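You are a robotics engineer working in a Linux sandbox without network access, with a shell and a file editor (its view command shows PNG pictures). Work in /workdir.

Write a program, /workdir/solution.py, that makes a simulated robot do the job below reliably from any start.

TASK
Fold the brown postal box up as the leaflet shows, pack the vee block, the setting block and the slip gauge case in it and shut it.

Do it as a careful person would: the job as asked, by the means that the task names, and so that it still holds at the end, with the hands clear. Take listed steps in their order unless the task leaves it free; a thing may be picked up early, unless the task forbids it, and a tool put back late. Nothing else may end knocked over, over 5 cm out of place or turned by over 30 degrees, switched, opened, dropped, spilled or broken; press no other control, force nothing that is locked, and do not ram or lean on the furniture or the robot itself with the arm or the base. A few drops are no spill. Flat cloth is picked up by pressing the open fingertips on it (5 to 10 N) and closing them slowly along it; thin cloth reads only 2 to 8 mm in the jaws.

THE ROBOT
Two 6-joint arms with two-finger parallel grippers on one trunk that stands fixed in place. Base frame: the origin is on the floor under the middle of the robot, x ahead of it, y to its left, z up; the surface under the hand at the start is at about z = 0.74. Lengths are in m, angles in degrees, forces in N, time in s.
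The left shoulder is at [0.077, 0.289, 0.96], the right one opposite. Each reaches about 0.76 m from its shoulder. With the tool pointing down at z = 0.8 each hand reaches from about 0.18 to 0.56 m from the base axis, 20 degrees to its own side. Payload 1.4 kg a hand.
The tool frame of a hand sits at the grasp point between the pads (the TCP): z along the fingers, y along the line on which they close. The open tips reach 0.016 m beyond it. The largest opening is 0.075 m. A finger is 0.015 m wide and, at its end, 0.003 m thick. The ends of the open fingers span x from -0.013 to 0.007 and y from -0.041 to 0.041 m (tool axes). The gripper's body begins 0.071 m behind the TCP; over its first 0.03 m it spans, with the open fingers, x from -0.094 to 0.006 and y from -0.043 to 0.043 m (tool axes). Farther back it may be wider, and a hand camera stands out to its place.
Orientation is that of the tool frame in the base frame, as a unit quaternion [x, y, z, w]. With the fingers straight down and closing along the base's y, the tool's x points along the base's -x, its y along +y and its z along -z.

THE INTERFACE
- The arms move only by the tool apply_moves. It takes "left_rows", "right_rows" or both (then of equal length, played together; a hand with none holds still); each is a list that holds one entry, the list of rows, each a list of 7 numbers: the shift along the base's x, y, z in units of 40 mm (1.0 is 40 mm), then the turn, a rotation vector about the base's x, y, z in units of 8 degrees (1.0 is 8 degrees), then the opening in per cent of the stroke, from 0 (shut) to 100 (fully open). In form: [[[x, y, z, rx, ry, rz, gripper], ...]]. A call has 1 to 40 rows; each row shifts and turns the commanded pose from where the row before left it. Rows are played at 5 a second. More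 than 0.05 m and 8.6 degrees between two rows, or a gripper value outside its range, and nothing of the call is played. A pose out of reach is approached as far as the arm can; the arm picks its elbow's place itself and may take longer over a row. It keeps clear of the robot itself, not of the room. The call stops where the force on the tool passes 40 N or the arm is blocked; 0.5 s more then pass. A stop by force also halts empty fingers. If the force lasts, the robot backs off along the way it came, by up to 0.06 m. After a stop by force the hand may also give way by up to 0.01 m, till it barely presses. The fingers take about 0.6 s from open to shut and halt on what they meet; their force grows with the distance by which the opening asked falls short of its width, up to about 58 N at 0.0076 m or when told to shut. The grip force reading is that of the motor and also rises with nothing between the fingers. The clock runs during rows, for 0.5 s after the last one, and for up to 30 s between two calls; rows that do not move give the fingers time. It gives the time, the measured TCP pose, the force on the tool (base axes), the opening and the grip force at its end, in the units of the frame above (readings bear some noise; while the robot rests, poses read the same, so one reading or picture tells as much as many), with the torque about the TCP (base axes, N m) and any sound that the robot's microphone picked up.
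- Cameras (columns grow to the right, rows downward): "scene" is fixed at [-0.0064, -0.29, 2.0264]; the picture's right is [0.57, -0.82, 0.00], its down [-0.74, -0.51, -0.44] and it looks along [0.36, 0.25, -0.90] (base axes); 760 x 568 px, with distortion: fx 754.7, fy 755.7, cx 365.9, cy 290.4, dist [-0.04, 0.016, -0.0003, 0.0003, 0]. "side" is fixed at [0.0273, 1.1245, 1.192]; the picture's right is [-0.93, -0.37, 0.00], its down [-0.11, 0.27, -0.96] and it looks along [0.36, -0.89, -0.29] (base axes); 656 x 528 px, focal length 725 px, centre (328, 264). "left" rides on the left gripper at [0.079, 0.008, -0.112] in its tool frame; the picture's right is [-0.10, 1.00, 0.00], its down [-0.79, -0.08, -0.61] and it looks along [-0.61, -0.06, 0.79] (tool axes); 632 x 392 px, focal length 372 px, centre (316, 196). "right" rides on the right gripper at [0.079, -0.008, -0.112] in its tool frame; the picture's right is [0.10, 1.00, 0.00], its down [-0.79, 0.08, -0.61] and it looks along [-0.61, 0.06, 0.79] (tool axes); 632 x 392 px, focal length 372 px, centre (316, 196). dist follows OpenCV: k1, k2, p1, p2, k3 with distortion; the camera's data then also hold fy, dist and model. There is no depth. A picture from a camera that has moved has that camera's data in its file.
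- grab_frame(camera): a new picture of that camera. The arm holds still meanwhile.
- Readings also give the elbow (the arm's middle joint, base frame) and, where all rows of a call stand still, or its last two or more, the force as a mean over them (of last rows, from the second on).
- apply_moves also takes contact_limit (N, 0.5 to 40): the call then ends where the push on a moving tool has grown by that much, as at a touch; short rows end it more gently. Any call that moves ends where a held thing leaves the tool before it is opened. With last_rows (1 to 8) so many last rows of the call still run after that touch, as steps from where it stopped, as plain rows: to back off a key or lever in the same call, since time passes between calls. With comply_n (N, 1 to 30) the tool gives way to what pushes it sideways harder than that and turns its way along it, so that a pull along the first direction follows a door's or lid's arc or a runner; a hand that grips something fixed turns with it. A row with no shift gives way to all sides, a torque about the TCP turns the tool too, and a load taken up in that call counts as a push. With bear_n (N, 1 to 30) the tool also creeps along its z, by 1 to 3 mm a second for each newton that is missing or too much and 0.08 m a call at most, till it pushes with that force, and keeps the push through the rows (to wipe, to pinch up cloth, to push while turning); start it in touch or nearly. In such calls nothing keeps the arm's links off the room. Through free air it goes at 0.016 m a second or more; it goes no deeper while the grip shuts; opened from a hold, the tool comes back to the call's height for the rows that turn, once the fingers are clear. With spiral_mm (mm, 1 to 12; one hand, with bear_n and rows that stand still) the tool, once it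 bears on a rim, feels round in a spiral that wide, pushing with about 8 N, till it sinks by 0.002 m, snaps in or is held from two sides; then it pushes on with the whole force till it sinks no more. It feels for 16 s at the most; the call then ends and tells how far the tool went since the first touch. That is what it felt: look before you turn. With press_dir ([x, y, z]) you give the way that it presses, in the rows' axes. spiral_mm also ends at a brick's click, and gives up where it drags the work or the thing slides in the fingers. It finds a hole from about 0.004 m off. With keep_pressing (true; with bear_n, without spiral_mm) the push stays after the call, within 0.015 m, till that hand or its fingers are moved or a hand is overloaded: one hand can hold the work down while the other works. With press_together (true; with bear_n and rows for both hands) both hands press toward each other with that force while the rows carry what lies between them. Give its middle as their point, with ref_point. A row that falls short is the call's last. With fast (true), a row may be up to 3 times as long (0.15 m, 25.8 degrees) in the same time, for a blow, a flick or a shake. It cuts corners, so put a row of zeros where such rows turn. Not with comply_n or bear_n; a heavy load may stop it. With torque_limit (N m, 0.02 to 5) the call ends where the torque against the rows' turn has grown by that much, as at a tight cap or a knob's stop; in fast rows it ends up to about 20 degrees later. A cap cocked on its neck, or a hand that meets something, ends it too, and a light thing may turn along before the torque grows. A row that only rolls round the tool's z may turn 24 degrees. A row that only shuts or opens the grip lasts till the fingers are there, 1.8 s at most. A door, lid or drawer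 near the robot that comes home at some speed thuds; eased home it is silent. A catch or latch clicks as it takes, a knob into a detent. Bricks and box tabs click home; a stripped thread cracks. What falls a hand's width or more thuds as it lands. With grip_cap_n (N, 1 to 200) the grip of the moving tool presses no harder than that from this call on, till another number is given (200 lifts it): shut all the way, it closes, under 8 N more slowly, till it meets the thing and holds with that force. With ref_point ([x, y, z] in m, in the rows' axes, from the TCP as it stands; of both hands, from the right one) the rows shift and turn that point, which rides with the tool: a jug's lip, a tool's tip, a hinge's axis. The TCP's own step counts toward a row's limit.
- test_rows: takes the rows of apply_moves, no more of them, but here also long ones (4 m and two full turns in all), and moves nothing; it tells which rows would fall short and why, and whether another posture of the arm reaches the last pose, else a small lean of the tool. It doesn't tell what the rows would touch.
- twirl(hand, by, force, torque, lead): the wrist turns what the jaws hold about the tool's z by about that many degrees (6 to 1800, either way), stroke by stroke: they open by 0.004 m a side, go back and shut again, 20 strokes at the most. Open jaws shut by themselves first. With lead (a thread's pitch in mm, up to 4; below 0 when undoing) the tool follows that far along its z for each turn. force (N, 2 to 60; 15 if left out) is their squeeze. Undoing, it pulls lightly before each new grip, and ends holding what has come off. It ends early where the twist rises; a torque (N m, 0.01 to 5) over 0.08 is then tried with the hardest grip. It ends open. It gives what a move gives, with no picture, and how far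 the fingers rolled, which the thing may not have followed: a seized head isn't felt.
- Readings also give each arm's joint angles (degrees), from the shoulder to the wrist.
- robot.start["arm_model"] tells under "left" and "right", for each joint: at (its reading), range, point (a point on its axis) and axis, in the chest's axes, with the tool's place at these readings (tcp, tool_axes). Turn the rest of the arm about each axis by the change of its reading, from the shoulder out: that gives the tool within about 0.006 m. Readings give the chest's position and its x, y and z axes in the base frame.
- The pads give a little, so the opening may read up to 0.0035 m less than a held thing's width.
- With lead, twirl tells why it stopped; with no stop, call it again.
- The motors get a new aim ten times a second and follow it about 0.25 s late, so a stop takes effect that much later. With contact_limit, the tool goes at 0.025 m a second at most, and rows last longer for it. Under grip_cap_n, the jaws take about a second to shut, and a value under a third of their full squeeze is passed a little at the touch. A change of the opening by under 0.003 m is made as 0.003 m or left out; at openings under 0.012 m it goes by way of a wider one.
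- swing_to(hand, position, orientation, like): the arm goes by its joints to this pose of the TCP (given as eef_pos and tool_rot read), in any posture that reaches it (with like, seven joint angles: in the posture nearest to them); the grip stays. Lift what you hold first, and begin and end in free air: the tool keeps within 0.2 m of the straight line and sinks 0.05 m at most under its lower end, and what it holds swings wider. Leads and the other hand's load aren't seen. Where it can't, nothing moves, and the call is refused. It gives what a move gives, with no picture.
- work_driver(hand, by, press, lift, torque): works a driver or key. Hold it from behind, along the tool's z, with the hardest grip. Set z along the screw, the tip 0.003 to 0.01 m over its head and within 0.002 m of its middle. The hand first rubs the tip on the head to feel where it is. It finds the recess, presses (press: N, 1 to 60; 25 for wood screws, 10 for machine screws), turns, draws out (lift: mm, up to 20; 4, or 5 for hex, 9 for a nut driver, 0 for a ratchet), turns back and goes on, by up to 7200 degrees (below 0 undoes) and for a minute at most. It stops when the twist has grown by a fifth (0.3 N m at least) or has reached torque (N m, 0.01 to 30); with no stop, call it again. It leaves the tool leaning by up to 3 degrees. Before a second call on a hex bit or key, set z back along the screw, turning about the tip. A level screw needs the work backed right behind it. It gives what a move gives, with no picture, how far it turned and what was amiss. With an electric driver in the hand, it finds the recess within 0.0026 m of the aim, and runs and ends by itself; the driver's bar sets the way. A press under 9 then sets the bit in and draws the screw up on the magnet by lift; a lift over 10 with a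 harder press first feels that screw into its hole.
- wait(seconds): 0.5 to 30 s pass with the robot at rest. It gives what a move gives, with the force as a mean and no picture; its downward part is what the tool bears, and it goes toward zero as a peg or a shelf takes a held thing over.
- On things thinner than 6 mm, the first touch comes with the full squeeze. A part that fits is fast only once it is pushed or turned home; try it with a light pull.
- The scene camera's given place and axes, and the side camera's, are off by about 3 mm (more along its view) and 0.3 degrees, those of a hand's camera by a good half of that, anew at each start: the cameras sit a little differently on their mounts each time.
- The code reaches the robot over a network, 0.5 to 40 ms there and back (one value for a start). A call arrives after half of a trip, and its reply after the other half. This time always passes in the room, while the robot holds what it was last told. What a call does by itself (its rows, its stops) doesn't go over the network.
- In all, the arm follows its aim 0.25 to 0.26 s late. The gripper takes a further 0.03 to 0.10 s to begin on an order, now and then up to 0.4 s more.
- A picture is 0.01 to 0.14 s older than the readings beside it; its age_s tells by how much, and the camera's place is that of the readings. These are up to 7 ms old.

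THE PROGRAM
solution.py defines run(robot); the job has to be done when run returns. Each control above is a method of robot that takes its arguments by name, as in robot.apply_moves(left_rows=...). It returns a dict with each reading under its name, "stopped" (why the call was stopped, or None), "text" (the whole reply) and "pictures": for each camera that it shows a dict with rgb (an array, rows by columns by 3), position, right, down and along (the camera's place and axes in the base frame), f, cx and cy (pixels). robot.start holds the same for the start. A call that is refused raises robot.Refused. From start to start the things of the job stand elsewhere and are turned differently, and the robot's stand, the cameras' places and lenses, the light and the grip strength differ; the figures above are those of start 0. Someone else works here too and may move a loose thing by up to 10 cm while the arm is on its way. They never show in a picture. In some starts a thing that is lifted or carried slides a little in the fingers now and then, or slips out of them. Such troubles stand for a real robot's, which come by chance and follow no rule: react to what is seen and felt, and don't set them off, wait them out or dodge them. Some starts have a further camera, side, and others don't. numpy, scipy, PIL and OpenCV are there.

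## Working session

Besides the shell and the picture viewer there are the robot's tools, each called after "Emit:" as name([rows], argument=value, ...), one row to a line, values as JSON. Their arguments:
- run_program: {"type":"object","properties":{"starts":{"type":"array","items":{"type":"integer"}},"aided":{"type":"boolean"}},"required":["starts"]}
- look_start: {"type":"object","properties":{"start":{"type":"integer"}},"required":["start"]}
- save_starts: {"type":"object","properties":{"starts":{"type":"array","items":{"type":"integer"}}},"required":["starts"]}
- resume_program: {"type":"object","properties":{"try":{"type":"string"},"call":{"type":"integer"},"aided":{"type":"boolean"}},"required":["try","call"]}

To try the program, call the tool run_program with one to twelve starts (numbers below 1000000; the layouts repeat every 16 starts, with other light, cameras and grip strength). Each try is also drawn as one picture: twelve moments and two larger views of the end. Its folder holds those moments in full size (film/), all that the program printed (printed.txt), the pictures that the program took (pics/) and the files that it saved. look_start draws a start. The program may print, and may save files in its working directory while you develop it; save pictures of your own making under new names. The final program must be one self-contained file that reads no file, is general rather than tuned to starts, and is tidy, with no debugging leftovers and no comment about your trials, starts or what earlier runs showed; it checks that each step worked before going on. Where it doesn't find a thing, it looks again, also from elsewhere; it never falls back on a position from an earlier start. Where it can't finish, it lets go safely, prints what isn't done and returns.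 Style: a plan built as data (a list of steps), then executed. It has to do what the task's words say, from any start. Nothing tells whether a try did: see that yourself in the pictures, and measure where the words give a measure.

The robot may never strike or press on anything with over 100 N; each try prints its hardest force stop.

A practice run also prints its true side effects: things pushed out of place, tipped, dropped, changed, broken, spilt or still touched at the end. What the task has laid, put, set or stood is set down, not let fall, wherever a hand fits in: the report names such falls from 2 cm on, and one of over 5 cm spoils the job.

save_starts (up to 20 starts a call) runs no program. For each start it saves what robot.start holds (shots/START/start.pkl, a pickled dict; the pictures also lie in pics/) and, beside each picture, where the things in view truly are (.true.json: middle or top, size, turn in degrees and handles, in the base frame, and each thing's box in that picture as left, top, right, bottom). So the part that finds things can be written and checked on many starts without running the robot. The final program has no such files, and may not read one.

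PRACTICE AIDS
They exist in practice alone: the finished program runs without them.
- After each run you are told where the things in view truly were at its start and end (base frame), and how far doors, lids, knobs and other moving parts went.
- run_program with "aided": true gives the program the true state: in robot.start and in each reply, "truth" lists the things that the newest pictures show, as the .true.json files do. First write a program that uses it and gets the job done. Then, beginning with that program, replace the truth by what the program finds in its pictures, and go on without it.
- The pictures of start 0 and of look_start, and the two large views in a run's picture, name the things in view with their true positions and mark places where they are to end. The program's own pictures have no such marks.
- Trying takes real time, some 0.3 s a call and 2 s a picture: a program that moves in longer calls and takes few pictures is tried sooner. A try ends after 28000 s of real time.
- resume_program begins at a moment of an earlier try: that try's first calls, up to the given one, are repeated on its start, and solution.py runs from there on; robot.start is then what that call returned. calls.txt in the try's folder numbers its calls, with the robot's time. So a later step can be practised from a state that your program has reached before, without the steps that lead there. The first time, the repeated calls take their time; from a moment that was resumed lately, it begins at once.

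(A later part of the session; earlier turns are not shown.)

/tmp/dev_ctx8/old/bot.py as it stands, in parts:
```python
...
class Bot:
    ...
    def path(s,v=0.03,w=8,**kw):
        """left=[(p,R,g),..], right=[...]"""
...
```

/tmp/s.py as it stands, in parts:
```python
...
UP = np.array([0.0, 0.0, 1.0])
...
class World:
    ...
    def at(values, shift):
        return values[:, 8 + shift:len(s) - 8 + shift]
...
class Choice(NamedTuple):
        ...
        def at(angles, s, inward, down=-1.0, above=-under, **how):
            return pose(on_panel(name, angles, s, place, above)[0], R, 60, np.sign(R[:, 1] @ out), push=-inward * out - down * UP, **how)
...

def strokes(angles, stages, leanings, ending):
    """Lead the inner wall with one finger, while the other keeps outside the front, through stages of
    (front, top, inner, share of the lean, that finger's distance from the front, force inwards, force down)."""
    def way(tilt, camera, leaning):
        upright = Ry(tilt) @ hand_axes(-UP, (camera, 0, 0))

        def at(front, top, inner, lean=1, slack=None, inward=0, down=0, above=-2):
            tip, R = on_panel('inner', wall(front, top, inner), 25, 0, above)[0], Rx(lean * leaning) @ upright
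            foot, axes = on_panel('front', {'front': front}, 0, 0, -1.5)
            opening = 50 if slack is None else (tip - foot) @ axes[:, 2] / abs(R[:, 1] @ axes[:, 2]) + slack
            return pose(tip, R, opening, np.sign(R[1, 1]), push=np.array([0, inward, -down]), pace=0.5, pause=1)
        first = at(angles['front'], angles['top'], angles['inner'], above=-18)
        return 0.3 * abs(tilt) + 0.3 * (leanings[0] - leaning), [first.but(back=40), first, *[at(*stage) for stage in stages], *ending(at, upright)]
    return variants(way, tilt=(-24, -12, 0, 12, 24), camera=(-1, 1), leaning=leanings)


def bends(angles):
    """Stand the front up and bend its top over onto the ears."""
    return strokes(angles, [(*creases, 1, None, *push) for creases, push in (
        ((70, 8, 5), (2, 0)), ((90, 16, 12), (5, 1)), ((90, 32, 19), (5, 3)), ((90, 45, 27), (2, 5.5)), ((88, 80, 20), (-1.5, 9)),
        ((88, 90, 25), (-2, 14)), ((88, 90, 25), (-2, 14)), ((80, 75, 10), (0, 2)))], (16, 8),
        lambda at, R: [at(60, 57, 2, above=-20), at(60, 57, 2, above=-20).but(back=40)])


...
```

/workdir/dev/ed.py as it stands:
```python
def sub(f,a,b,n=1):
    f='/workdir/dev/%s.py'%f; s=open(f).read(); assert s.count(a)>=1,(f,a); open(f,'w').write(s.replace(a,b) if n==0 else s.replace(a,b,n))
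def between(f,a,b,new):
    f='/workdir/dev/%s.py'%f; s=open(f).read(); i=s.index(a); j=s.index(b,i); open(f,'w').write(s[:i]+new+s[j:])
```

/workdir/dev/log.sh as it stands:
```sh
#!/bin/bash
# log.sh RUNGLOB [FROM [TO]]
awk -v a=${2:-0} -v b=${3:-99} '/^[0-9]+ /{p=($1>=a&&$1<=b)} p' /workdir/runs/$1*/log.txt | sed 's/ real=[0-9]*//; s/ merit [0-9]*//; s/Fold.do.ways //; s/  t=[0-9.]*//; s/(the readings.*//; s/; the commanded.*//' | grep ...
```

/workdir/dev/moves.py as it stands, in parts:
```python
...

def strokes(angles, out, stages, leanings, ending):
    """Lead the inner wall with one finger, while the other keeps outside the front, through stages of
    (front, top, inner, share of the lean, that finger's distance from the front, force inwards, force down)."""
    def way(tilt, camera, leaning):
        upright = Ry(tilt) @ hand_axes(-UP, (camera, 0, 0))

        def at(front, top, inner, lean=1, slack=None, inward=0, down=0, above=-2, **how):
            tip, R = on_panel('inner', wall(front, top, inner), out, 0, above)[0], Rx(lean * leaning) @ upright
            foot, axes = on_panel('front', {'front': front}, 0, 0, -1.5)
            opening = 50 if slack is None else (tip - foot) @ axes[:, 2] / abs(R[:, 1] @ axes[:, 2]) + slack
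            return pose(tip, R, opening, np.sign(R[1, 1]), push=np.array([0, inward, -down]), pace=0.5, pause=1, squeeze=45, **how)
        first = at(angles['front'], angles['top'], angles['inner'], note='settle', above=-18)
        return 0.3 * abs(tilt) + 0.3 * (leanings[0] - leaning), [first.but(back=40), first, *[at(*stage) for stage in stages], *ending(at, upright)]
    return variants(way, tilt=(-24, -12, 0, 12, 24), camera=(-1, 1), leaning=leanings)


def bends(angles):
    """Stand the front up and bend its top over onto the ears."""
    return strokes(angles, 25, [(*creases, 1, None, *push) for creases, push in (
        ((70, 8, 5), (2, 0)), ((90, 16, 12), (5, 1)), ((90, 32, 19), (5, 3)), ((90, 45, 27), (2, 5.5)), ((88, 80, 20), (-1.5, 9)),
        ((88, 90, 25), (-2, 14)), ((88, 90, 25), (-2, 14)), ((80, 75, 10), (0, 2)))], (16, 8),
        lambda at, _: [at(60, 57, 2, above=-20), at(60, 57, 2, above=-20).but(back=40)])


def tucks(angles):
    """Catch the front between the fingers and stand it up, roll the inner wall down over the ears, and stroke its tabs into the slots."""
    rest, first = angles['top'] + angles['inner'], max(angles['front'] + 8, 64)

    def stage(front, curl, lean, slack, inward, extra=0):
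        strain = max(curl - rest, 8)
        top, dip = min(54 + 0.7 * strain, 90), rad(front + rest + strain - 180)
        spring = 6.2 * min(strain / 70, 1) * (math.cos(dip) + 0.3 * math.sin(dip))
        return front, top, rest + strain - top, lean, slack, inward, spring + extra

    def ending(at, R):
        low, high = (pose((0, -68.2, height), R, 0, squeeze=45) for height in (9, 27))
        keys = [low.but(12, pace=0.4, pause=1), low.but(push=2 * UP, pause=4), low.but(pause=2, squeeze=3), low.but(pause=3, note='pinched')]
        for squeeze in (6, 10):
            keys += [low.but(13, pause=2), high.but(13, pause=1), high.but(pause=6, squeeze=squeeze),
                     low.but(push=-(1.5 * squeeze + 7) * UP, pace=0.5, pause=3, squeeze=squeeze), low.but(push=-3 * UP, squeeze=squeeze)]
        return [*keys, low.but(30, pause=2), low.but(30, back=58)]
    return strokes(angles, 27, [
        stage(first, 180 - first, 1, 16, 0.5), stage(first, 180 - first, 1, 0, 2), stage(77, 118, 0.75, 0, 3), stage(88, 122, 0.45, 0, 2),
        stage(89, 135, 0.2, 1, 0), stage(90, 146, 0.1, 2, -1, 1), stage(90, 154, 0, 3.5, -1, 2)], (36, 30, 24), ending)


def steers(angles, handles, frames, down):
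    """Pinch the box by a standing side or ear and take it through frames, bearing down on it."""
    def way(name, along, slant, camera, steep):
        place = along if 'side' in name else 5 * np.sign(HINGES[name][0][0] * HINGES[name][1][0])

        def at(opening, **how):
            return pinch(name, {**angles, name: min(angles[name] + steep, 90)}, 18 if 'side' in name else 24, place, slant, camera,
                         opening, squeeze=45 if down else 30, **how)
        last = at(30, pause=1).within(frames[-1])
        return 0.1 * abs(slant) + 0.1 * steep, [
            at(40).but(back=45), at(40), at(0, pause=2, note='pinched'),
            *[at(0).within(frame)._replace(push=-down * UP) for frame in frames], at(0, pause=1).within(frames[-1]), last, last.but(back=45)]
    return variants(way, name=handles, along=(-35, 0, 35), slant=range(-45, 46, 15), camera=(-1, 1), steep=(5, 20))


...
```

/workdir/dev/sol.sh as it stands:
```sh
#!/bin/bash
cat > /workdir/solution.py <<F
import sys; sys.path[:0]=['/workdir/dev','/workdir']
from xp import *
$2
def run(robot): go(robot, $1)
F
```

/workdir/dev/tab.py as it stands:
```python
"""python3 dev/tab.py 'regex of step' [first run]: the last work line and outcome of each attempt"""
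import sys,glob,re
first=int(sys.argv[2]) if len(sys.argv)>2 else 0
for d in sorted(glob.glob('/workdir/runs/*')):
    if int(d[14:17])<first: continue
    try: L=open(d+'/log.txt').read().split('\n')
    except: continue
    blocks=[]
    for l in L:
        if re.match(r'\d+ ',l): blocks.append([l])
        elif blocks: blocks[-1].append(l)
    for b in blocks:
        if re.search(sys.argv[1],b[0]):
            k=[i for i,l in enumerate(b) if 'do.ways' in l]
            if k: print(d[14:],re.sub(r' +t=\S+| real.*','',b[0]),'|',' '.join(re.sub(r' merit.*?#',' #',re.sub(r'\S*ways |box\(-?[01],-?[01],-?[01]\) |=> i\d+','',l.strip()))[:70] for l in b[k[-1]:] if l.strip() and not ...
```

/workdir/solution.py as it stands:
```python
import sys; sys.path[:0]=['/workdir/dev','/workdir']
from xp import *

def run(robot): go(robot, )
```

```bash
cd /workdir && dev/log.sh 110_start2 9 16 | head -48; python3 dev/tab.py 'bend its top|roll the inner' 90 | grep -v 110_start2 | cut -c1-150
```

```text
9 turn the back ear- in call=159
  move_box.by_grip left room 18 (joints) #14 (390,124,128)
    => i63 box(1,-2,1) peak 8
  move_box.by_grip left room 17 (joints) #14 (402,69,53)
    => i68 box(-6,0,1) peak 11
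  left room 17 (joints 23) #7 (394,112,-23)
    => i72 box(1,0,-0) be-=83 peak 18
10 turn the back ear+ in call=189
  left room 17 (joints 30) #2 (395,112,-23)
    => i76 box(-2,1,1) be+=84 peak 18
11 turn the front ear- in call=201
  move_box.by_grip left room 29 (joints) #14 (394,114,-22)
    => i81 box(3,0,-1) peak 5
  right room 12 (joints 12) #8 (403,71,23)
    => i85 box(1,-1,0) fe-=82 peak 17
12 turn the front ear+ in call=222
  left room 17 (joints 25) #5 (403,71,24)
    => i89 box(1,1,0) fe+=85 peak 17
13 bend the front up call=234
  right room 32 (joints) #12 (404,72,24)
    => i93 box(-2,-2,-0) fr=18 peak 8
14 raise the front call=242
  right room 15 (joints 15) #70 (403,70,23)
    => i97 box(1,-1,-0) fr=45 peak 23
15 bend its top over call=256
  right room 17 (joints 38) #4 (404,69,23)
    => i101 box(1,0,0) s-=91 fe-=87 fr=51 tp=53 in=25 peak 22
16 roll the inner wall over call=271
  right room 16 (box 23) #6 (405,69,24)
roll the inner wall over: the fingers did not close on the card
    => i105 box(0,0,-0) tp=18 in=80 peak 23 | err tp+23 in-21
16 roll the inner wall over call=289
  right room 16 (box 23) #6 (405,69,24)
roll the inner wall over: the fingers did not close on the card
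    => i109 box(-1,-2,-0) peak 26 | err tp+25 in-23
16 roll the inner wall over call=309
  right room 16 (box 23) #6 (405,68,24)
roll the inner wall over: stopped in row 2 (left hand): the force on the tool passed its limit at 49 N 
    => i113 box(-3,0,-2) tp=11 peak 27
16 roll the inner wall over call=335
  right room 16 (box 23) #6 (402,66,21)
roll the inner wall over: the fingers did not close on the card
    => i117 box(-1,-1,-0) tp=15 peak 24 | err fe--21 fr-5 tp+75 in-79
11 turn the front ear- in call=356
  right room 4 (joints 4) #7 (401,66,22)
    sight v120 corr (4,3,-0)
    => i121 box(0,2,-1) fr=44 tp=22 peak 18 | err fe--12
11 turn the front ear- in call=368
090_start1 15 bend its top over call=292 | right room 17 #4 (403,150,24)  tp=54 in=26 peak 22
090_start1 16 roll the inner wall over call=304 | right room 13 #12 (396,73,15)  box(0,-2,0) fr=52 in=64 peak 23
090_start1 16 roll the inner wall over call=330 | right room 17 #6 (397,72,15)  tp=29 in=73 peak 22 | err tp+11 in-15
090_start1 16 roll the inner wall over call=343 | right room 17 #6 (398,72,16)  box(-2,-1,-2) peak 26 | err tp+6
090_start1 16 roll the inner wall over call=356 | right room 17 #6 (397,71,14) roll the inner wall over: stopped in row 2 (left hand): the force on t 
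090_start3 15 bend its top over call=297 | right room 18 #4 (466,69,23)  fr=51 tp=54 in=23 peak 20
090_start3 16 roll the inner wall over call=309 | right room 17 #6 (466,68,23)  fe-=90 fr=89 tp=77 in=102 peak 21 | err tp-12 in-30
090_start3 16 roll the inner wall over call=323 | right room 17 #6 (467,68,23) roll the inner wall over: stopped in row 22 (right hand): the force on 
090_start3 16 roll the inner wall over call=341 | right room 17 #6 (466,70,23)  peak 22 | err tp-21 in-23
090_start3 16 roll the inner wall over call=358 | right room 17 #6 (466,70,23)  peak 22 | err fr-5 tp-16 in-17
090_start3 16 roll the inner wall over call=371 | right room 17 #6 (467,71,23)  peak 22 | err tp-19 in-26
090_start3 16 roll the inner wall over call=388 | right room 17 #7 (467,69,23)  peak 22 | err tp-18 in-25
090_start3 16 roll the inner wall over call=401 | right room 17 #7 (467,70,23)  peak 21 | err fr-5 tp-19 in-13
090_start4 15 bend its top over call=236 | right room 20 #4 (403,126,23)  s-=75 s+=75 fr=55 tp=31 peak 24 | err tp-14 in+12
090_start4 15 bend its top over call=248 | right room 20 #4 (403,127,22)  fr=47 peak 22 | err tp-12 in+9
090_start4 15 bend its top over call=260 | right room 20 #4 (404,126,22)  peak 22 | err tp-14 in+11
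090_start4 15 bend its top over call=272 | right room 16 #0 (405,126,22)  peak 20 | err tp-13 in+9
090_start4 15 bend its top over call=284 | right room 16 #4 (406,126,22)  peak 19 | err tp-13 in+9
090_start4 15 bend its top over call=296 | right room 16 #4 (406,126,22)  peak 22 | err tp-10 in+8
090_start4 15 bend its top over call=308 | right room 16 #4 (406,126,22)  peak 20 | err tp-12 in+9
090_start5 15 bend its top over call=457 | right room 16 #4 (405,63,24)  s-=91 s+=91 fe-=87 fe+=87 fr=52 tp=53 in=25 peak 21
090_start5 16 roll the inner wall over call=469 | right room 18 #6 (406,63,24)  box(1,-2,-0) in=64 peak 23 | err tp+6 in-9
090_start5 16 roll the inner wall over call=488 | right room 18 #6 (407,62,24)  tp=39 peak 23
090_start5 16 roll the inner wall over call=509 | right room 18 #6 (408,61,24)  tp=35 peak 25 | err tp+9 in-7
090_start5 16 roll the inner wall over call=526 | right room 18 #6 (408,60,22) roll the inner wall over: stopped in row 2 (left hand): the force on t 
090_start7 15 bend its top over call=304 | right room 18 #4 (397,123,23)  fr=51 tp=54 in=26 peak 21
090_start7 16 roll the inner wall over call=316 | right room 18 #6 (397,123,23)  fe-=90 fr=89 tp=80 in=98 peak 21 | err tp-15 in-33
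090_start7 16 roll the inner wall over call=330 | right room 18 #6 (398,122,23)  peak 22
091_start1 16 roll the inner wall over call=304 | right room 12 #12 (399,74,15)  fr=52 in=64 peak 22 | err tp+13 in-16
092_start1 16 roll the inner wall over call=304 | right room 12 #12 (399,73,15)  fe-=90 fe+=90 fr=89 tp=78 in=101 peak 24 | err tp-21 in+6
093_start1 16 roll the inner wall over call=304 | right room 13 #12 (398,73,15)  fr=51 in=36 peak 25 | err tp+16 in-14
094_start1 16 roll the inner wall over call=304 | right room 13 #12 (398,73,15)  fr=51 in=50 peak 22 | err tp+21 in-28
095_start1 16 roll the inner wall over call=304 | right room 13 #12 (398,73,15)  fe-=90 fe+=90 fr=89 tp=79 in=99 peak 26 | err tp-6
096_start1 17 roll the inner wall over call=332 | right room 13 #12 (398,75,15) roll the inner wall over: stopped in row 4 (right hand): the force on 
097_start1 16 roll the inner wall over call=304 | right room 13 #12 (398,73,15)  fe-=90 fe+=90 fr=89 tp=80 in=98 peak 30 | err fe+-6 tp-22 in-19
100_start1 15 bend its top over call=325 | right room 12 #8 (401,68,23)  fr=50 tp=54 in=24 peak 23
100_start1 16 roll the inner wall over call=340 | right room 17 #6 (402,68,23)  fr=89 tp=81 in=98 peak 26 | err tp+10 in-8
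100_start4 15 bend its top over call=241 | right room 17 #4 (405,105,23)  fr=51 tp=54 in=23 peak 21
100_start4 16 roll the inner wall over call=256 | right room 17 #6 (406,105,23) roll the inner wall over: stopped in row 18 (right hand): the force on
100_start5 15 bend its top over call=329 | right room 15 #8 (408,65,15)  fr=51 tp=50 in=27 peak 21
100_start5 16 roll the inner wall over call=344 | right room 17 #6 (407,64,15)  fe-=90 fe+=90 fr=89 tp=82 in=97 peak 22 | err tp+8 in-7
100_start6 15 bend its top over call=240 | right room 13 #8 (398,72,23)  fr=51 tp=53 in=24 peak 23
100_start6 16 roll the inner wall over call=253 | right room 17 #6 (399,71,23)  fe-=90 fe+=90 fr=89 tp=82 in=96 peak 23 | err tp+8 in-6
110_start11 15 bend its top over call=257 | right room 18 #4 (404,70,24)  fr=51 tp=53 in=24 peak 21
110_start11 16 roll the inner wall over call=272 | right room 17 #6 (405,70,24)  fr=89 tp=83 in=96 peak 22 | err tp+7 in-5
110_start15 15 bend its top over call=223 | right room 13 #4 (408,71,23) bend its top over: stopped in row 37 (right hand): the force on the to  box(0
110_start15 16 roll the inner wall over call=240 | right room 17 #6 (410,68,24)  fe-=90 fr=89 tp=80 in=99 peak 23 | err tp+10 in-9
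110_start8 15 bend its top over call=323 | right room 19 #4 (410,69,23) bend its top over: stopped in row 35 (right hand): the force on the to  s-=90 
110_start8 16 roll the inner wall over call=340 | right room 17 #6 (409,70,23)  fe+=90 fr=90 tp=75 in=104 peak 22 | err tp+15 in-13
110_start9 15 bend its top over call=256 | right room 15 #4 (400,155,15)  s+=90 fr=50 tp=53 in=28 peak 21 | err in-6
110_start9 16 roll the inner wall over call=271 | right room 17 #6 (401,154,15)  fe-=90 fr=89 tp=80 in=99 peak 22 | err tp+10 in-9
```

```bash
cd /workdir && dev/sol.sh "resume=('110_start2',16), last=16, detail=('roll',), tries=1" "FINE+=['front','top','inner']"
```

```text
(no output)
```

Emit:
resume_program(try="110_start2", call=271, aided=true)

```text
start 2: the program ran to its end; ended at 663 s after 31 calls; force stops 0; side effects: none; picture: runs/111_start2/film.png
truly, at the start (base frame, m): brown postal box middle [0.536, 0.079, 0.741], turned 134.0 degrees; vee block middle [0.641, -0.194, 0.752], turned 4.0 degrees; brown postal box inside top [0.535, 0.078, 0.743], turned 134.0 degrees; setting block middle [0.576, -0.113, 0.75], turned 121.0 degrees; slip gauge case middle [0.718, -0.002, 0.751], turned 96.0 degrees; brown postal box right back ear middle [0.402, 0.088, 0.741], turned to 0.0 degrees (shut 90.0, open 0.0); brown postal box lid flap middle [0.352, -0.101, 0.741], turned to -0.0 degrees (shut 90.0, open 0.0); brown postal box right lid wing middle [0.345, 0.019, 0.741], turned to 0.0 degrees (shut 90.0, open 0.0); brown postal box right side middle [0.466, 0.151, 0.741], turned to 0.0 degrees (shut 90.0, open 0.0); brown postal box lid middle [0.41, -0.044, 0.741], turned to -0.0 degrees (shut 90.0, open 0.0); brown postal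 box left lid wing middle [0.472, -0.111, 0.741], turned to 0.0 degrees (shut 90.0, open 0.0); brown postal box back wall middle [0.471, 0.016, 0.741], turned to -0.0 degrees (shut 90.0, open 0.0); brown postal box right front ear middle [0.532, 0.215, 0.741], turned to -0.0 degrees (shut 90.0, open 0.0); brown postal box left back ear middle [0.542, -0.056, 0.741], turned to 0.0 degrees (shut 90.0, open 0.0); brown postal box front wall middle [0.601, 0.142, 0.741], turned to -0.0 degrees (shut 90.0, open 0.0); brown postal box wall top middle [0.617, 0.158, 0.741], turned to -0.0 degrees (shut 90.0, open 0.0)
truly, at the end (base frame, m): brown postal box middle [0.41, 0.066, 0.742], turned 24.0 degrees; vee block middle [0.641, -0.194, 0.752], turned 4.0 degrees; brown postal box inside top [0.41, 0.068, 0.743], turned 24.0 degrees; setting block middle [0.576, -0.113, 0.75], turned 121.0 degrees; slip gauge case middle [0.718, -0.002, 0.751], turned 96.0 degrees; brown postal box lid flap middle [0.308, 0.302, 0.742], turned to -0.0 degrees (shut 90.0, open 0.0); brown postal box lid middle [0.34, 0.228, 0.741], turned to 0.0 degrees (shut 90.0, open 0.0); brown postal box right lid wing middle [0.423, 0.266, 0.742], turned to 0.0 degrees (shut 90.0, open 0.0); brown postal box left lid wing middle [0.255, 0.194, 0.742], turned to 0.0 degrees (shut 90.0, open 0.0); brown postal box back wall middle [0.374, 0.149, 0.741], turned to -0.0 degrees (shut 90.0, open 0.0); brown postal box right back ear middle [0.437, 0.155, 0.761], turned to 83.8 degrees (shut 90.0, open 0.0); brown postal box left back ear middle [0.327, 0.107, 0.76], turned to 82.7 degrees (shut 90.0, open 0.0); brown postal box left front ear middle [0.385, -0.02, 0.76], turned to 87.2 degrees (shut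 90.0, open 0.0); brown postal box wall top middle [0.449, -0.022, 0.775], turned to 28.1 degrees (shut 90.0, open 0.0); brown postal box inner wall middle [0.443, -0.008, 0.788], turned to 67.6 degrees (shut 90.0, open 0.0); brown postal box front wall middle [0.444, -0.01, 0.757], turned to 51.5 degrees (shut 90.0, open 0.0)
truly, parts that move: brown postal box right back ear turns from 90 (shut) to 0 (open) degrees: 0 at the start, -48.1 to 83.9 on the way, 83.8 at the end; brown postal box lid flap turns from 90 (shut) to 0 (open) degrees: -0 at the start, -0 to -0 on the way, -0 at the end; brown postal box right lid wing turns from 90 (shut) to 0 (open) degrees: 0 at the start, 0 to 0 on the way, 0 at the end; brown postal box right side turns from 90 (shut) to 0 (open) degrees: 0 at the start, 0 to 155 on the way, 89.2 at the end; brown postal box lid turns from 90 (shut) to 0 (open) degrees: -0 at the start, -0.1 to 0.3 on the way, 0 at the end; brown postal box left lid wing turns from 90 (shut) to 0 (open) degrees: 0 at the start, 0 to 0 on the way, 0 at the end; brown postal box back wall turns from 90 (shut) to 0 (open) degrees: -0 at the start, -0.1 to 0.1 on the way, -0 at the end; brown postal box right front ear turns from 90 (shut) to 0 (open) degrees: -0 at the start, -50.2 to 97.3 on the way, 86.1 at the end
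left: ['roll the inner wall over']
```

```bash
cd /workdir && dev/log.sh $(ls runs | tail -1)
```

```text
16 roll the inner wall over call=271
  right room 16 (box 23) #6 (405,69,24)
   (-20,30,7) l d(-5,3,-3) F(0,0,1) g0 box(4,-5,0) s-=91 s+=89 fe-=87 fe+=86 be-=83 be+=84 51.4 53.2 25.1 (-690,675)
   (-20,30,3) l d(-7,6,-3) F(1,-1,-17) g0 R(-1,0,21) box(4,-5,0)  51.4 53.2 25.1 (-690,675)
   (-8,-133,87) r d(0,0,-3) F(0,0,1) g50 box(3,-6,0)  51.4 53.2 25.1 (-690,675)
   (0,-110,55) r d(-4,0,-4) F(0,-1,1) g50 box(3,-6,0)  51.4 53.2 25.1 (-690,675)
   (0,-76,27) r d(-4,-1,-3) F(0,1,-3) g50 box(3,-6,0) fe+=95 70.8 82.1 33.4 (-397,364)
   (0,-70,32) r d(-4,2,-5) F(0,1,-2) g27 box(3,-6,0) fe+=89 77.5 65.3 62.8 (-396,262)
   (0,-62,28) r d(-4,2,-3) F(0,2,-3) g34 box(3,-6,0) fe-=89 86.8 75.8 42.4 (-323,253)
   (0,-58,24) r d(-6,-8,-9) F(0,3,-2) g35 box(3,-6,0)  67.6 10.9 107.9 (-490,391)
   (0,-59,21) r d(-6,-9,-8) F(0,0,-2) g34 box(3,-6,0) fe+=94 69.2 10.7 113.8 (-487,347)
   (0,-62,18) r d(-6,-7,-6) F(0,0,-4) g34 box(3,-6,0) s+=92 fe+=97 72.2 10.1 115.1 (-472,330)
   (0,-64,16) r d(-7,-5,-6) F(1,-1,-5) g34 box(3,-6,0) fe-=92 74.1 10.1 115.6 (-463,318)
   (0,-68,9) r d(-5,0,4) F(2,0,-2) g34 box(3,-6,0) fe-=89 74.5 10.1 115.5 (-461,317)
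   (0,-68,9) r d(-5,0,5) F(2,0,-0) g34 box(3,-6,0)  74.5 10.1 115.5 (-461,317)
   (0,-68,9) r d(-6,0,2) F(1,0,-2) g36 box(4,-7,0) s+=90 fe+=88 72.6 25.6 101.6 (-456,315)
   (0,-68,9) r d(-6,0,2) F(1,0,-2) g34 box(4,-7,0)  74.3 10.9 115.2 (-462,315)
roll the inner wall over: the fingers did not close on the card
   (-6,-68,11) r d(1,0,-1) F(0,0,0) g48 box(4,-7,0)  63.4 26.6 67.7 (-529,570)
   (-11,-68,66) r d(-2,1,-0) F(0,0,0) g48 box(4,-7,0) fe+=86 51.6 28.1 67.6 (-639,589)
   (-27,35,-1) l d(8,-9,8) F(-1,0,-2) g15 box(3,-6,0)  51.5 28.1 67.6 (-640,589)
   (-27,46,52) l d(2,-2,-1) F(0,1,1) g15 box(2,-6,0)  51.5 28.1 67.6 (-640,589)
    => i105 box(-1,-1,-0) tp=28 in=68 peak 23 | err tp-7 in+7
LEFT ['roll the inner wall over'] t=663
--
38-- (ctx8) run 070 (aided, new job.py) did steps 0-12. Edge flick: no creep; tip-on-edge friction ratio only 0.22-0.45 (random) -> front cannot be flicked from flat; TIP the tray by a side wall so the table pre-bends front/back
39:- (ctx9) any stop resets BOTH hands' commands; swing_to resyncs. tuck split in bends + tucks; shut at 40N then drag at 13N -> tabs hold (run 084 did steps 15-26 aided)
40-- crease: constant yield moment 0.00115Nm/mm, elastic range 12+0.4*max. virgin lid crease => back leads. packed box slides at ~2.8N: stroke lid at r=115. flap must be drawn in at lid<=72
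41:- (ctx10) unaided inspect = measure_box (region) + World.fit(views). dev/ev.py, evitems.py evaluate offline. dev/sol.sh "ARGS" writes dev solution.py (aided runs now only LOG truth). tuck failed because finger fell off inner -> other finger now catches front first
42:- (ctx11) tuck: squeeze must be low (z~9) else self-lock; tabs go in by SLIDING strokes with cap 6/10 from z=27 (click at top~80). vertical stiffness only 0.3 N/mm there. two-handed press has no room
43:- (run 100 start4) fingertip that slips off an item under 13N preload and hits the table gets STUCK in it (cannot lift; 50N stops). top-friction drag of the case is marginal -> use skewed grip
```

```bash
cd /workdir && python3 - <<'E'
import sys; sys.path[:0]=['dev']
from ed import *
sub('moves','''def strokes(angles, out, stages, leanings, ending):
    """Lead the inner wall with one finger, while the other keeps outside the front, through stages of
    (front, top, inner, share of the lean, that finger's distance from the front, force inwards, force down)."""''','''def strokes(angles, stages, leanings, ending):
    """Lead the inner wall with one finger, while the other keeps outside the front, through stages of (front, top, inner,
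    the first's distance from the crease, share of the lean, the other's distance from the front, force inwards, force down)."""''')
sub('moves',"def at(front, top, inner, lean=1, slack=None,","def at(front, top, inner, out=stages[0][3], lean=1, slack=None,")
sub('moves',"strokes(angles, 25, [(*creases, 1, None, *push)","strokes(angles, [(*creases, 25, 1, None, *push)")
sub('moves',"def stage(front, curl, lean, slack, inward, extra=0):","def stage(front, curl, out, lean, slack, inward, extra=0):")
sub('moves',"spring = 6.2 * min","spring = 186 / (out + 3) * min")
sub('moves',"rest + strain - top, lean, slack","rest + strain - top, out, lean, slack")
between('moves',"    return strokes(angles, 27, [","\n\n\ndef steers","""    return strokes(angles, [
        stage(first, 180 - first, 27, 1, 16, 0.5), stage(first, 180 - first, 27, 1, 1, 2), stage(77, 118, 22, 0.7, 0, 3),
        stage(87, 122, 21, 0.35, 0, 3), stage(89, 135, 22, 0.15, 1, 1), stage(90, 146, 25, 0.1, 2, -1, 1),
        stage(90, 154, 27, 0, 3.5, -1, 2)], (36, 30, 24), ending)""")
E
```

```text
(no output)
```

Emit:
resume_program(try="110_start2", call=271, aided=true)

```text
start 2: the program ran to its end; ended at 679 s after 41 calls; force stops 1, the hardest at 50 N; side effects: none; picture: runs/112_start2/film.png
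truly, at the start (base frame, m): brown postal box middle [0.536, 0.079, 0.741], turned 134.0 degrees; vee block middle [0.641, -0.194, 0.752], turned 4.0 degrees; brown postal box inside top [0.535, 0.078, 0.743], turned 134.0 degrees; setting block middle [0.576, -0.113, 0.75], turned 121.0 degrees; slip gauge case middle [0.718, -0.002, 0.751], turned 96.0 degrees; brown postal box right back ear middle [0.402, 0.088, 0.741], turned to 0.0 degrees (shut 90.0, open 0.0); brown postal box lid flap middle [0.352, -0.101, 0.741], turned to -0.0 degrees (shut 90.0, open 0.0); brown postal box right lid wing middle [0.345, 0.019, 0.741], turned to 0.0 degrees (shut 90.0, open 0.0); brown postal box right side middle [0.466, 0.151, 0.741], turned to 0.0 degrees (shut 90.0, open 0.0); brown postal box lid middle [0.41, -0.044, 0.741], turned to -0.0 degrees (shut 90.0, open 0.0); brown postal box left lid wing middle [0.472, -0.111, 0.741], turned to 0.0 degrees (shut 90.0, open 0.0); brown postal box back wall middle [0.471, 0.016, 0.741], turned to -0.0 degrees (shut 90.0, open 0.0); brown postal box right front ear middle [0.532, 0.215, 0.741], turned to -0.0 degrees (shut 90.0, open 0.0); brown postal box left back ear middle [0.542, -0.056, 0.741], turned to 0.0 degrees (shut 90.0, open 0.0); brown postal box front wall middle [0.601, 0.142, 0.741], turned to -0.0 degrees (shut 90.0, open 0.0); brown postal box wall top middle [0.617, 0.158, 0.741], turned to -0.0 degrees (shut 90.0, open 0.0)
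truly, at the end (base frame, m): brown postal box middle [0.408, 0.066, 0.741], turned 24.0 degrees; vee block middle [0.641, -0.194, 0.752], turned 4.0 degrees; brown postal box inside top [0.408, 0.068, 0.743], turned 24.0 degrees; setting block middle [0.576, -0.113, 0.75], turned 121.0 degrees; slip gauge case middle [0.718, -0.002, 0.751], turned 96.0 degrees; brown postal box lid flap middle [0.305, 0.302, 0.742], turned to 0.0 degrees (shut 90.0, open 0.0); brown postal box right lid wing middle [0.42, 0.267, 0.742], turned to 0.0 degrees (shut 90.0, open 0.0); brown postal box lid middle [0.338, 0.228, 0.742], turned to 0.0 degrees (shut 90.0, open 0.0); brown postal box left lid wing middle [0.253, 0.194, 0.742], turned to 0.0 degrees (shut 90.0, open 0.0); brown postal box right back ear middle [0.435, 0.155, 0.761], turned to 83.8 degrees (shut 90.0, open 0.0); brown postal box back wall middle [0.372, 0.15, 0.741], turned to -0.0 degrees (shut 90.0, open 0.0); brown postal box left back ear middle [0.325, 0.107, 0.76], turned to 82.7 degrees (shut 90.0, open 0.0); brown postal box left front ear middle [0.382, -0.02, 0.76], turned to 89.5 degrees (shut 90.0, open 0.0); brown postal box wall top middle [0.436, 0.003, 0.78], turned to 76.4 degrees (shut 90.0, open 0.0); brown postal box front wall middle [0.437, 0.0, 0.761], turned to 89.4 degrees (shut 90.0, open 0.0); brown postal box left side middle [0.334, 0.034, 0.761], turned to 90.2 degrees (shut 90.0, open 0.0)
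truly, parts that move: brown postal box right back ear turns from 90 (shut) to 0 (open) degrees: 0 at the start, 0 to 83.8 on the way, 83.8 at the end; brown postal box lid flap turns from 90 (shut) to 0 (open) degrees: -0 at the start, -0 to -0 on the way, 0 at the end; brown postal box right lid wing turns from 90 (shut) to 0 (open) degrees: 0 at the start, 0 to 0 on the way, 0 at the end; brown postal box right side turns from 90 (shut) to 0 (open) degrees: 0 at the start, 0 to 90.1 on the way, 89.5 at the end; brown postal box lid turns from 90 (shut) to 0 (open) degrees: -0 at the start, -0.1 to -0 on the way, 0 at the end; brown postal box left lid wing turns from 90 (shut) to 0 (open) degrees: 0 at the start, 0 to 0 on the way, 0 at the end; brown postal box back wall turns from 90 (shut) to 0 (open) degrees: -0 at the start, -0 to 0.1 on the way, -0 at the end; brown postal box right front ear turns from 90 (shut) to 0 (open) degrees: -0 at the start, -0 to 95.2 on the way, 89.5 at the end
left: []
```

```bash
cd /workdir && dev/log.sh $(ls runs | tail -1) | sed 's/ box([^)]*)//'
```

```text
16 roll the inner wall over call=271
  right room 16 (box 23) #6 (405,69,24)
   (-20,30,7) l d(-5,3,-3) F(1,0,0) g0 s-=91 s+=89 fe-=87 fe+=86 be-=83 be+=84 51.4 53.2 25.1 (-690,675)
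   (-20,30,3) l d(-7,6,-4) F(1,0,-16) g0 R(0,0,22)  51.4 53.2 25.1 (-690,675)
   (-8,-134,87) r d(1,-1,-3) F(0,0,1) g50  51.4 53.2 25.1 (-690,675)
   (0,-111,55) r d(-2,0,-3) F(0,-1,1) g50  51.4 53.2 25.1 (-690,675)
   (0,-76,27) r d(-4,0,-4) F(0,0,-2) g50 fe+=95 72.1 82.1 33.2 (-389,358)
   (0,-70,32) r d(-5,3,-4) F(0,1,-2) g28 fe+=89 76.7 66.6 60.1 (-395,273)
   (-20,29,3) l d(-6,6,-4) F(1,0,-16) g0 R(-1,1,22) fe-=89 81.5 78.4 49.0 (-371,229)
   (0,-65,31) r d(-5,0,-6) F(0,0,-0) g29  81.5 78.4 49.0 (-371,229)
   (-20,29,3) l d(-6,4,-3) F(1,0,-16) g0 R(-1,3,24)  84.8 82.7 52.6 (-389,161)
   (0,-61,29) r d(-7,0,-10) F(0,2,-2) g27  88.8 88.2 48.0 (-383,127)
   (0,-61,25) r d(-8,0,-10) F(0,1,-3) g27  87.7 95.6 48.0 (-422,92)
   (0,-62,19) r d(-8,-3,-11) F(0,-1,-3) g25  88.1 97.3 55.5 (-473,53)
   (0,-64,16) r d(-10,-1,-14) F(0,-2,-2) g25  88.2 97.4 57.6 (-486,46)
   (-20,29,3) l d(-7,5,-4) F(1,0,-16) g0 R(0,3,23)  89.4 70.4 105.4 (-624,35)
   (0,-68,9) r d(-8,-3,-4) F(0,0,0) g12  89.4 70.4 105.4 (-624,35)
   (0,-68,9) r d(-7,-4,-3) F(1,0,2) g9  90.0 69.9 110.3 (-653,34)
   (0,-68,9) r d(-8,-3,-5) F(1,0,1) g9  90.0 69.9 110.2 (-653,34)
   (0,-68,9) r d(-8,-3,-5) F(0,0,1) g9  90.0 69.9 110.2 (-653,34)
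   (0,-68,9) r d(-8,-3,-5) F(1,0,1) g13  89.4 70.4 105.5 (-624,35)
   (0,-68,27) r d(-4,-2,-1) F(0,1,-0) g13  89.2 70.5 104.0 (-615,37)
   (0,-68,27) r d(-3,-2,1) F(0,1,-1) g10  89.4 70.3 104.5 (-617,36)
roll the inner wall over: stopped in row 13 (right hand): the force on the tool passed its limit at 50 N 
   (-4,-71,4) r d(0,-3,1) F(0,1,-0) g23  89.4 75.9 102.7 (-641,28)
   (-10,-71,58) r d(-1,-1,-7) F(0,0,2) g23  89.4 76.0 102.6 (-641,28)
   (-23,30,4) l d(3,-4,3) F(0,0,-0) g14  89.4 76.4 102.2 (-641,28)
   (-23,41,57) l d(-3,1,-4) F(0,1,2) g14  89.4 76.4 102.2 (-641,28)
    => i105 fe+=90 fr=89 tp=76 in=102 peak 25 | err tp+14 in-12
LEFT [] t=679
```

```bash
cd /workdir && python3 - <<'E'
import sys; sys.path[:0]=['dev']
from ed import *
sub('moves',"spring = 186 / (out + 3) * min","spring = 6 * min")
sub('moves',"stage(90, 146, 25, 0.1, 2, -1, 1),","stage(90, 146, 25, 0.1, 2, -1),")
sub('moves',"stage(90, 154, 27, 0, 3.5, -1, 2)","stage(90, 154, 27, 0, 3.5, -1, 1)")
sub('moves',"* UP, pace=0.5, pause=3, squeeze=squeeze)","* UP, pace=0.25, pause=3, squeeze=squeeze)")
E
dev/sol.sh "resume=('110_start2',16), last=17, tries=2" ""
```

```text
(no output)
```

Emit:
resume_program(try="110_start2", call=271, aided=true)

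```text
start 2: the program ran to its end; ended at 697 s after 36 calls; force stops 0; side effects: none; picture: runs/113_start2/film.png
truly, at the start (base frame, m): brown postal box middle [0.536, 0.079, 0.741], turned 134.0 degrees; vee block middle [0.641, -0.194, 0.752], turned 4.0 degrees; brown postal box inside top [0.535, 0.078, 0.743], turned 134.0 degrees; setting block middle [0.576, -0.113, 0.75], turned 121.0 degrees; slip gauge case middle [0.718, -0.002, 0.751], turned 96.0 degrees; brown postal box right back ear middle [0.402, 0.088, 0.741], turned to 0.0 degrees (shut 90.0, open 0.0); brown postal box lid flap middle [0.352, -0.101, 0.741], turned to -0.0 degrees (shut 90.0, open 0.0); brown postal box right lid wing middle [0.345, 0.019, 0.741], turned to 0.0 degrees (shut 90.0, open 0.0); brown postal box right side middle [0.466, 0.151, 0.741], turned to 0.0 degrees (shut 90.0, open 0.0); brown postal box lid middle [0.41, -0.044, 0.741], turned to -0.0 degrees (shut 90.0, open 0.0); brown postal box left lid wing middle [0.472, -0.111, 0.741], turned to 0.0 degrees (shut 90.0, open 0.0); brown postal box back wall middle [0.471, 0.016, 0.741], turned to -0.0 degrees (shut 90.0, open 0.0); brown postal box right front ear middle [0.532, 0.215, 0.741], turned to -0.0 degrees (shut 90.0, open 0.0); brown postal box left back ear middle [0.542, -0.056, 0.741], turned to 0.0 degrees (shut 90.0, open 0.0); brown postal box front wall middle [0.601, 0.142, 0.741], turned to -0.0 degrees (shut 90.0, open 0.0); brown postal box wall top middle [0.617, 0.158, 0.741], turned to -0.0 degrees (shut 90.0, open 0.0)
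truly, at the end (base frame, m): brown postal box middle [0.412, 0.066, 0.742], turned 24.0 degrees; vee block middle [0.641, -0.194, 0.752], turned 4.0 degrees; brown postal box inside top [0.411, 0.068, 0.743], turned 24.0 degrees; setting block middle [0.576, -0.113, 0.75], turned 121.0 degrees; slip gauge case middle [0.718, -0.002, 0.751], turned 96.0 degrees; brown postal box lid flap middle [0.309, 0.302, 0.741], turned to 0.0 degrees (shut 90.0, open 0.0); brown postal box lid middle [0.342, 0.228, 0.741], turned to 0.0 degrees (shut 90.0, open 0.0); brown postal box right lid wing middle [0.424, 0.266, 0.742], turned to 0.0 degrees (shut 90.0, open 0.0); brown postal box left lid wing middle [0.257, 0.193, 0.742], turned to 0.0 degrees (shut 90.0, open 0.0); brown postal box back wall middle [0.376, 0.149, 0.742], turned to -0.0 degrees (shut 90.0, open 0.0); brown postal box right back ear middle [0.439, 0.155, 0.76], turned to 83.8 degrees (shut 90.0, open 0.0); brown postal box left back ear middle [0.329, 0.107, 0.76], turned to 82.7 degrees (shut 90.0, open 0.0); brown postal box left front ear middle [0.386, -0.02, 0.76], turned to 89.5 degrees (shut 90.0, open 0.0); brown postal box wall top middle [0.439, 0.003, 0.779], turned to 91.7 degrees (shut 90.0, open 0.0); brown postal box front wall middle [0.441, 0.0, 0.761], turned to 89.2 degrees (shut 90.0, open 0.0); brown postal box right side middle [0.487, 0.099, 0.761], turned to 89.9 degrees (shut 90.0, open 0.0)
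truly, parts that move: brown postal box right back ear turns from 90 (shut) to 0 (open) degrees: 0 at the start, 0 to 83.8 on the way, 83.8 at the end; brown postal box lid flap turns from 90 (shut) to 0 (open) degrees: -0 at the start, -0 to -0 on the way, 0 at the end; brown postal box right lid wing turns from 90 (shut) to 0 (open) degrees: 0 at the start, 0 to 0 on the way, 0 at the end; brown postal box right side turns from 90 (shut) to 0 (open) degrees: 0 at the start, 0 to 90 on the way, 89.9 at the end; brown postal box lid turns from 90 (shut) to 0 (open) degrees: -0 at the start, -0 to -0 on the way, 0 at the end; brown postal box left lid wing turns from 90 (shut) to 0 (open) degrees: 0 at the start, 0 to 0 on the way, 0 at the end; brown postal box back wall turns from 90 (shut) to 0 (open) degrees: -0 at the start, -0 to -0 on the way, -0 at the end; brown postal box right front ear turns from 90 (shut) to 0 (open) degrees: -0 at the start, -0 to 89.5 on the way, 89.5 at the end
left: []
```

```bash
cd /workdir && dev/log.sh $(ls runs | tail -1) | sed 's/ box([^)]*)//'; dev/sol.sh "resume=('110_start10',5), last=5, tries=2, detail=('lift',)" "FINE+=['front ear+']"
```

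```text
16 roll the inner wall over call=271
  right room 16 (box 23) #6 (405,69,24)
  TEXT heard: click, click
    => i105 fe+=90 fr=89 tp=81 in=98 peak 29 | err tp+9 in-8
17 press its tabs home call=296
  right room 15 (joints) #27 (407,69,24)
    sight v108 corr (3,2,-0)
    => i109 tp=92 in=87 peak 13
LEFT [] t=697
```

Emit:
resume_program(try="110_start10", call=95, aided=true)

```text
start 10: the program ran to its end; ended at 259 s after 54 calls; force stops 0; side effects: none; picture: runs/114_start10/film.png
truly, at the start (base frame, m): brown postal box middle [0.454, 0.24, 0.741], turned -18.0 degrees; vee block middle [0.722, 0.026, 0.752], turned 140.0 degrees; brown postal box inside top [0.455, 0.242, 0.743], turned -18.0 degrees; setting block middle [0.466, -0.09, 0.75], turned 66.0 degrees; slip gauge case middle [0.558, 0.012, 0.751], turned 5.0 degrees; brown postal box left front ear middle [0.33, 0.184, 0.741], turned to 0.0 degrees (shut 90.0, open 0.0); brown postal box left side middle [0.358, 0.271, 0.741], turned to 0.0 degrees (shut 90.0, open 0.0); brown postal box front wall middle [0.426, 0.154, 0.741], turned to -0.0 degrees (shut 90.0, open 0.0); brown postal box wall top middle [0.419, 0.132, 0.741], turned to 0.0 degrees (shut 90.0, open 0.0); brown postal box left back ear middle [0.387, 0.357, 0.741], turned to 0.0 degrees (shut 90.0, open 0.0); brown postal box inner wall middle [0.412, 0.112, 0.741], turned to 0.0 degrees (shut 90.0, open 0.0); brown postal box back wall middle [0.482, 0.326, 0.741], turned to -0.0 degrees (shut 90.0, open 0.0); brown postal box right front ear middle [0.521, 0.122, 0.741], turned to 0.0 degrees (shut 90.0, open 0.0); brown postal box right side middle [0.55, 0.209, 0.741], turned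 to 0.0 degrees (shut 90.0, open 0.0); brown postal box left lid wing middle [0.423, 0.438, 0.741], turned to 0.0 degrees (shut 90.0, open 0.0); brown postal box lid middle [0.509, 0.408, 0.741], turned to 0.0 degrees (shut 90.0, open 0.0)
truly, at the end (base frame, m): brown postal box middle [0.389, 0.135, 0.742], turned -53.0 degrees; vee block middle [0.722, 0.026, 0.752], turned 140.0 degrees; brown postal box inside top [0.39, 0.136, 0.743], turned -53.0 degrees; setting block middle [0.466, -0.09, 0.75], turned 66.0 degrees; slip gauge case middle [0.558, 0.012, 0.751], turned 5.0 degrees; brown postal box left back ear middle [0.409, 0.259, 0.76], turned to -12.5 degrees (shut 90.0, open 0.0); brown postal box left side middle [0.34, 0.201, 0.761], turned to 88.1 degrees (shut 90.0, open 0.0); brown postal box left lid wing middle [0.478, 0.315, 0.742], turned to 0.0 degrees (shut 90.0, open 0.0); brown postal box left front ear middle [0.262, 0.16, 0.76], turned to -34.0 degrees (shut 90.0, open 0.0); brown postal box back wall middle [0.462, 0.19, 0.742], turned to -0.0 degrees (shut 90.0, open 0.0); brown postal box lid middle [0.531, 0.241, 0.742], turned to 0.1 degrees (shut 90.0, open 0.0); brown postal box lid flap middle [0.596, 0.289, 0.742], turned to 0.0 degrees (shut 90.0, open 0.0); brown postal box front wall middle [0.316, 0.081, 0.742], turned to 0.1 degrees (shut 90.0, open 0.0); brown postal box right front ear middle [0.378, 0.002, 0.754], turned to 30.7 degrees (shut 90.0, open 0.0); brown postal box wall top middle [0.298, 0.068, 0.742], turned to -0.0 degrees (shut 90.0, open 0.0); brown postal box inner wall middle [0.281, 0.055, 0.742], turned to -0.0 degrees (shut 90.0, open 0.0)
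truly, parts that move: brown postal box left front ear turns from 90 (shut) to 0 (open) degrees: 0 at the start, -44.8 to 0 on the way, -34 at the end; brown postal box left side turns from 90 (shut) to 0 (open) degrees: 0 at the start, -0.8 to 154.2 on the way, 88.1 at the end; brown postal box front wall turns from 90 (shut) to 0 (open) degrees: -0 at the start, -0 to 0.1 on the way, 0.1 at the end; brown postal box wall top turns from 90 (shut) to 0 (open) degrees: 0 at the start, 0 to 0 on the way, -0 at the end; brown postal box left back ear turns from 90 (shut) to 0 (open) degrees: 0 at the start, -47.9 to 78.9 on the way, -12.5 at the end; brown postal box inner wall turns from 90 (shut) to 0 (open) degrees: 0 at the start, 0 to 0 on the way, -0 at the end; brown postal box back wall turns from 90 (shut) to 0 (open) degrees: -0 at the start, -0.1 to 0.1 on the way, -0 at the end; brown postal box right front ear turns from 90 (shut) to 0 (open) degrees: 0 at the start, 0 to 36.8 on the way, 30.7 at the end
left: ['lift the front ear+']
```

```bash
cd /workdir && dev/log.sh $(ls runs | tail -1)
```

```text
5 lift the front ear+ call=95
  right room 15 (joints 17) #14 (383,143,-54)
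   (60,95,7) l d(-1,-3,-1) F(0,0,0) g0 box(9,0,1) s-=88 fe-=-34 be-=-12 0.1
   (60,95,3) l d(-1,-2,-5) F(0,0,-18) g0 R(1,0,22) box(9,0,1)  0.1
    sight v41 corr (3,7,2)
   (97,-95,49) r d(1,-5,-6) F(0,-1,2) g60 box(10,2,1)  0.1
   (97,-95,12) r d(-1,-3,-1) F(0,0,0) g60 box(10,2,1)  0.1
   (97,-95,4) r d(1,-9,-5) F(0,0,-1) g60 box(10,2,1)  0.1
   (97,-87,4) r d(8,0,-3) F(-1,6,-2) g60 box(10,2,1)  -0.0
   (97,-87,4) r d(3,-3,-6) F(0,3,-6) g60 box(10,2,1)  -0.0
   (97,-87,4) r d(7,1,-1) F(-1,6,-3) g60 box(10,2,1)  -0.0
   (97,-86,4) r d(7,1,1) F(-2,6,-1) g60 box(10,2,1)  1.5
   (97,-85,15) r d(8,1,-1) F(-1,6,1) g60 box(10,2,1)  12.7
   (97,-82,25) r d(7,6,7) F(-2,7,-2) g60 box(10,2,1)  36.8
   (97,-74,36) r d(2,43,25) F(-1,2,-3) g60 box(10,2,1)  33.3
   (97,-61,43) r d(2,28,11) F(0,-1,0) g60 box(10,2,1)  33.3
   (97,-45,42) r d(2,18,8) F(0,0,0) g60 box(10,2,1)  33.3
   (97,-25,39) r d(3,14,7) F(0,0,0) g60 box(10,2,1)  33.3
   (97,-78,32) r d(-1,-3,-4) F(0,0,1) g60 box(10,2,1)  31.8
   (97,-78,67) r d(-1,1,-0) F(0,0,0) g60 box(10,2,1)  31.9
   (60,95,7) l d(3,-2,5) F(0,0,-1) g0 box(9,0,1)  31.8
   (60,95,53) l d(2,-2,-2) F(0,0,1) g0 box(9,0,1)  31.8
    => i42 box(0,1,0) fe+=32 peak 25
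5 lift the front ear+ call=126
  right room 17 (joints 17) #15 (384,143,-54)
   (60,95,7) l d(0,-5,-3) F(0,0,1) g0 box(9,-1,1)  31.8
   (60,95,3) l d(1,-4,-5) F(0,0,-18) g0 R(2,0,23) box(9,-1,1)  31.8
    sight v45 corr (1,6,2)
   (97,-94,78) r d(3,-1,-6) F(1,-2,3) g60 box(10,1,1)  31.8
   (97,-94,41) r d(2,-4,-2) F(0,0,0) g60 box(10,1,1)  31.8
   (97,-94,33) r d(0,-3,-1) F(0,0,-0) g60 box(10,1,1)  31.8
   (97,-85,28) r d(3,52,27) F(0,0,0) g60 box(10,1,1)  31.8
   (97,-81,33) r d(2,48,25) F(0,-1,1) g60 box(10,1,1)  31.8
   (97,-70,42) r d(0,29,16) F(0,0,-0) g60 box(10,1,1)  31.8
   (97,-55,44) r d(0,18,10) F(0,0,0) g60 box(10,1,1)  31.8
   (97,-27,43) r d(0,15,10) F(0,1,-0) g60 box(10,1,1)  31.8
   (97,-80,36) r d(0,-3,-3) F(0,0,1) g60 box(10,1,1)  30.7
   (97,-80,71) r d(0,2,2) F(0,0,-1) g60 box(10,1,1)  30.7
   (60,95,7) l d(2,-4,1) F(0,0,-0) g0 box(9,-1,1)  30.7
   (60,95,53) l d(3,-4,-3) F(0,0,1) g0 box(9,-1,1)  30.7
    => i46 box(0,0,0) peak 24
LEFT ['lift the front ear+'] t=258
```

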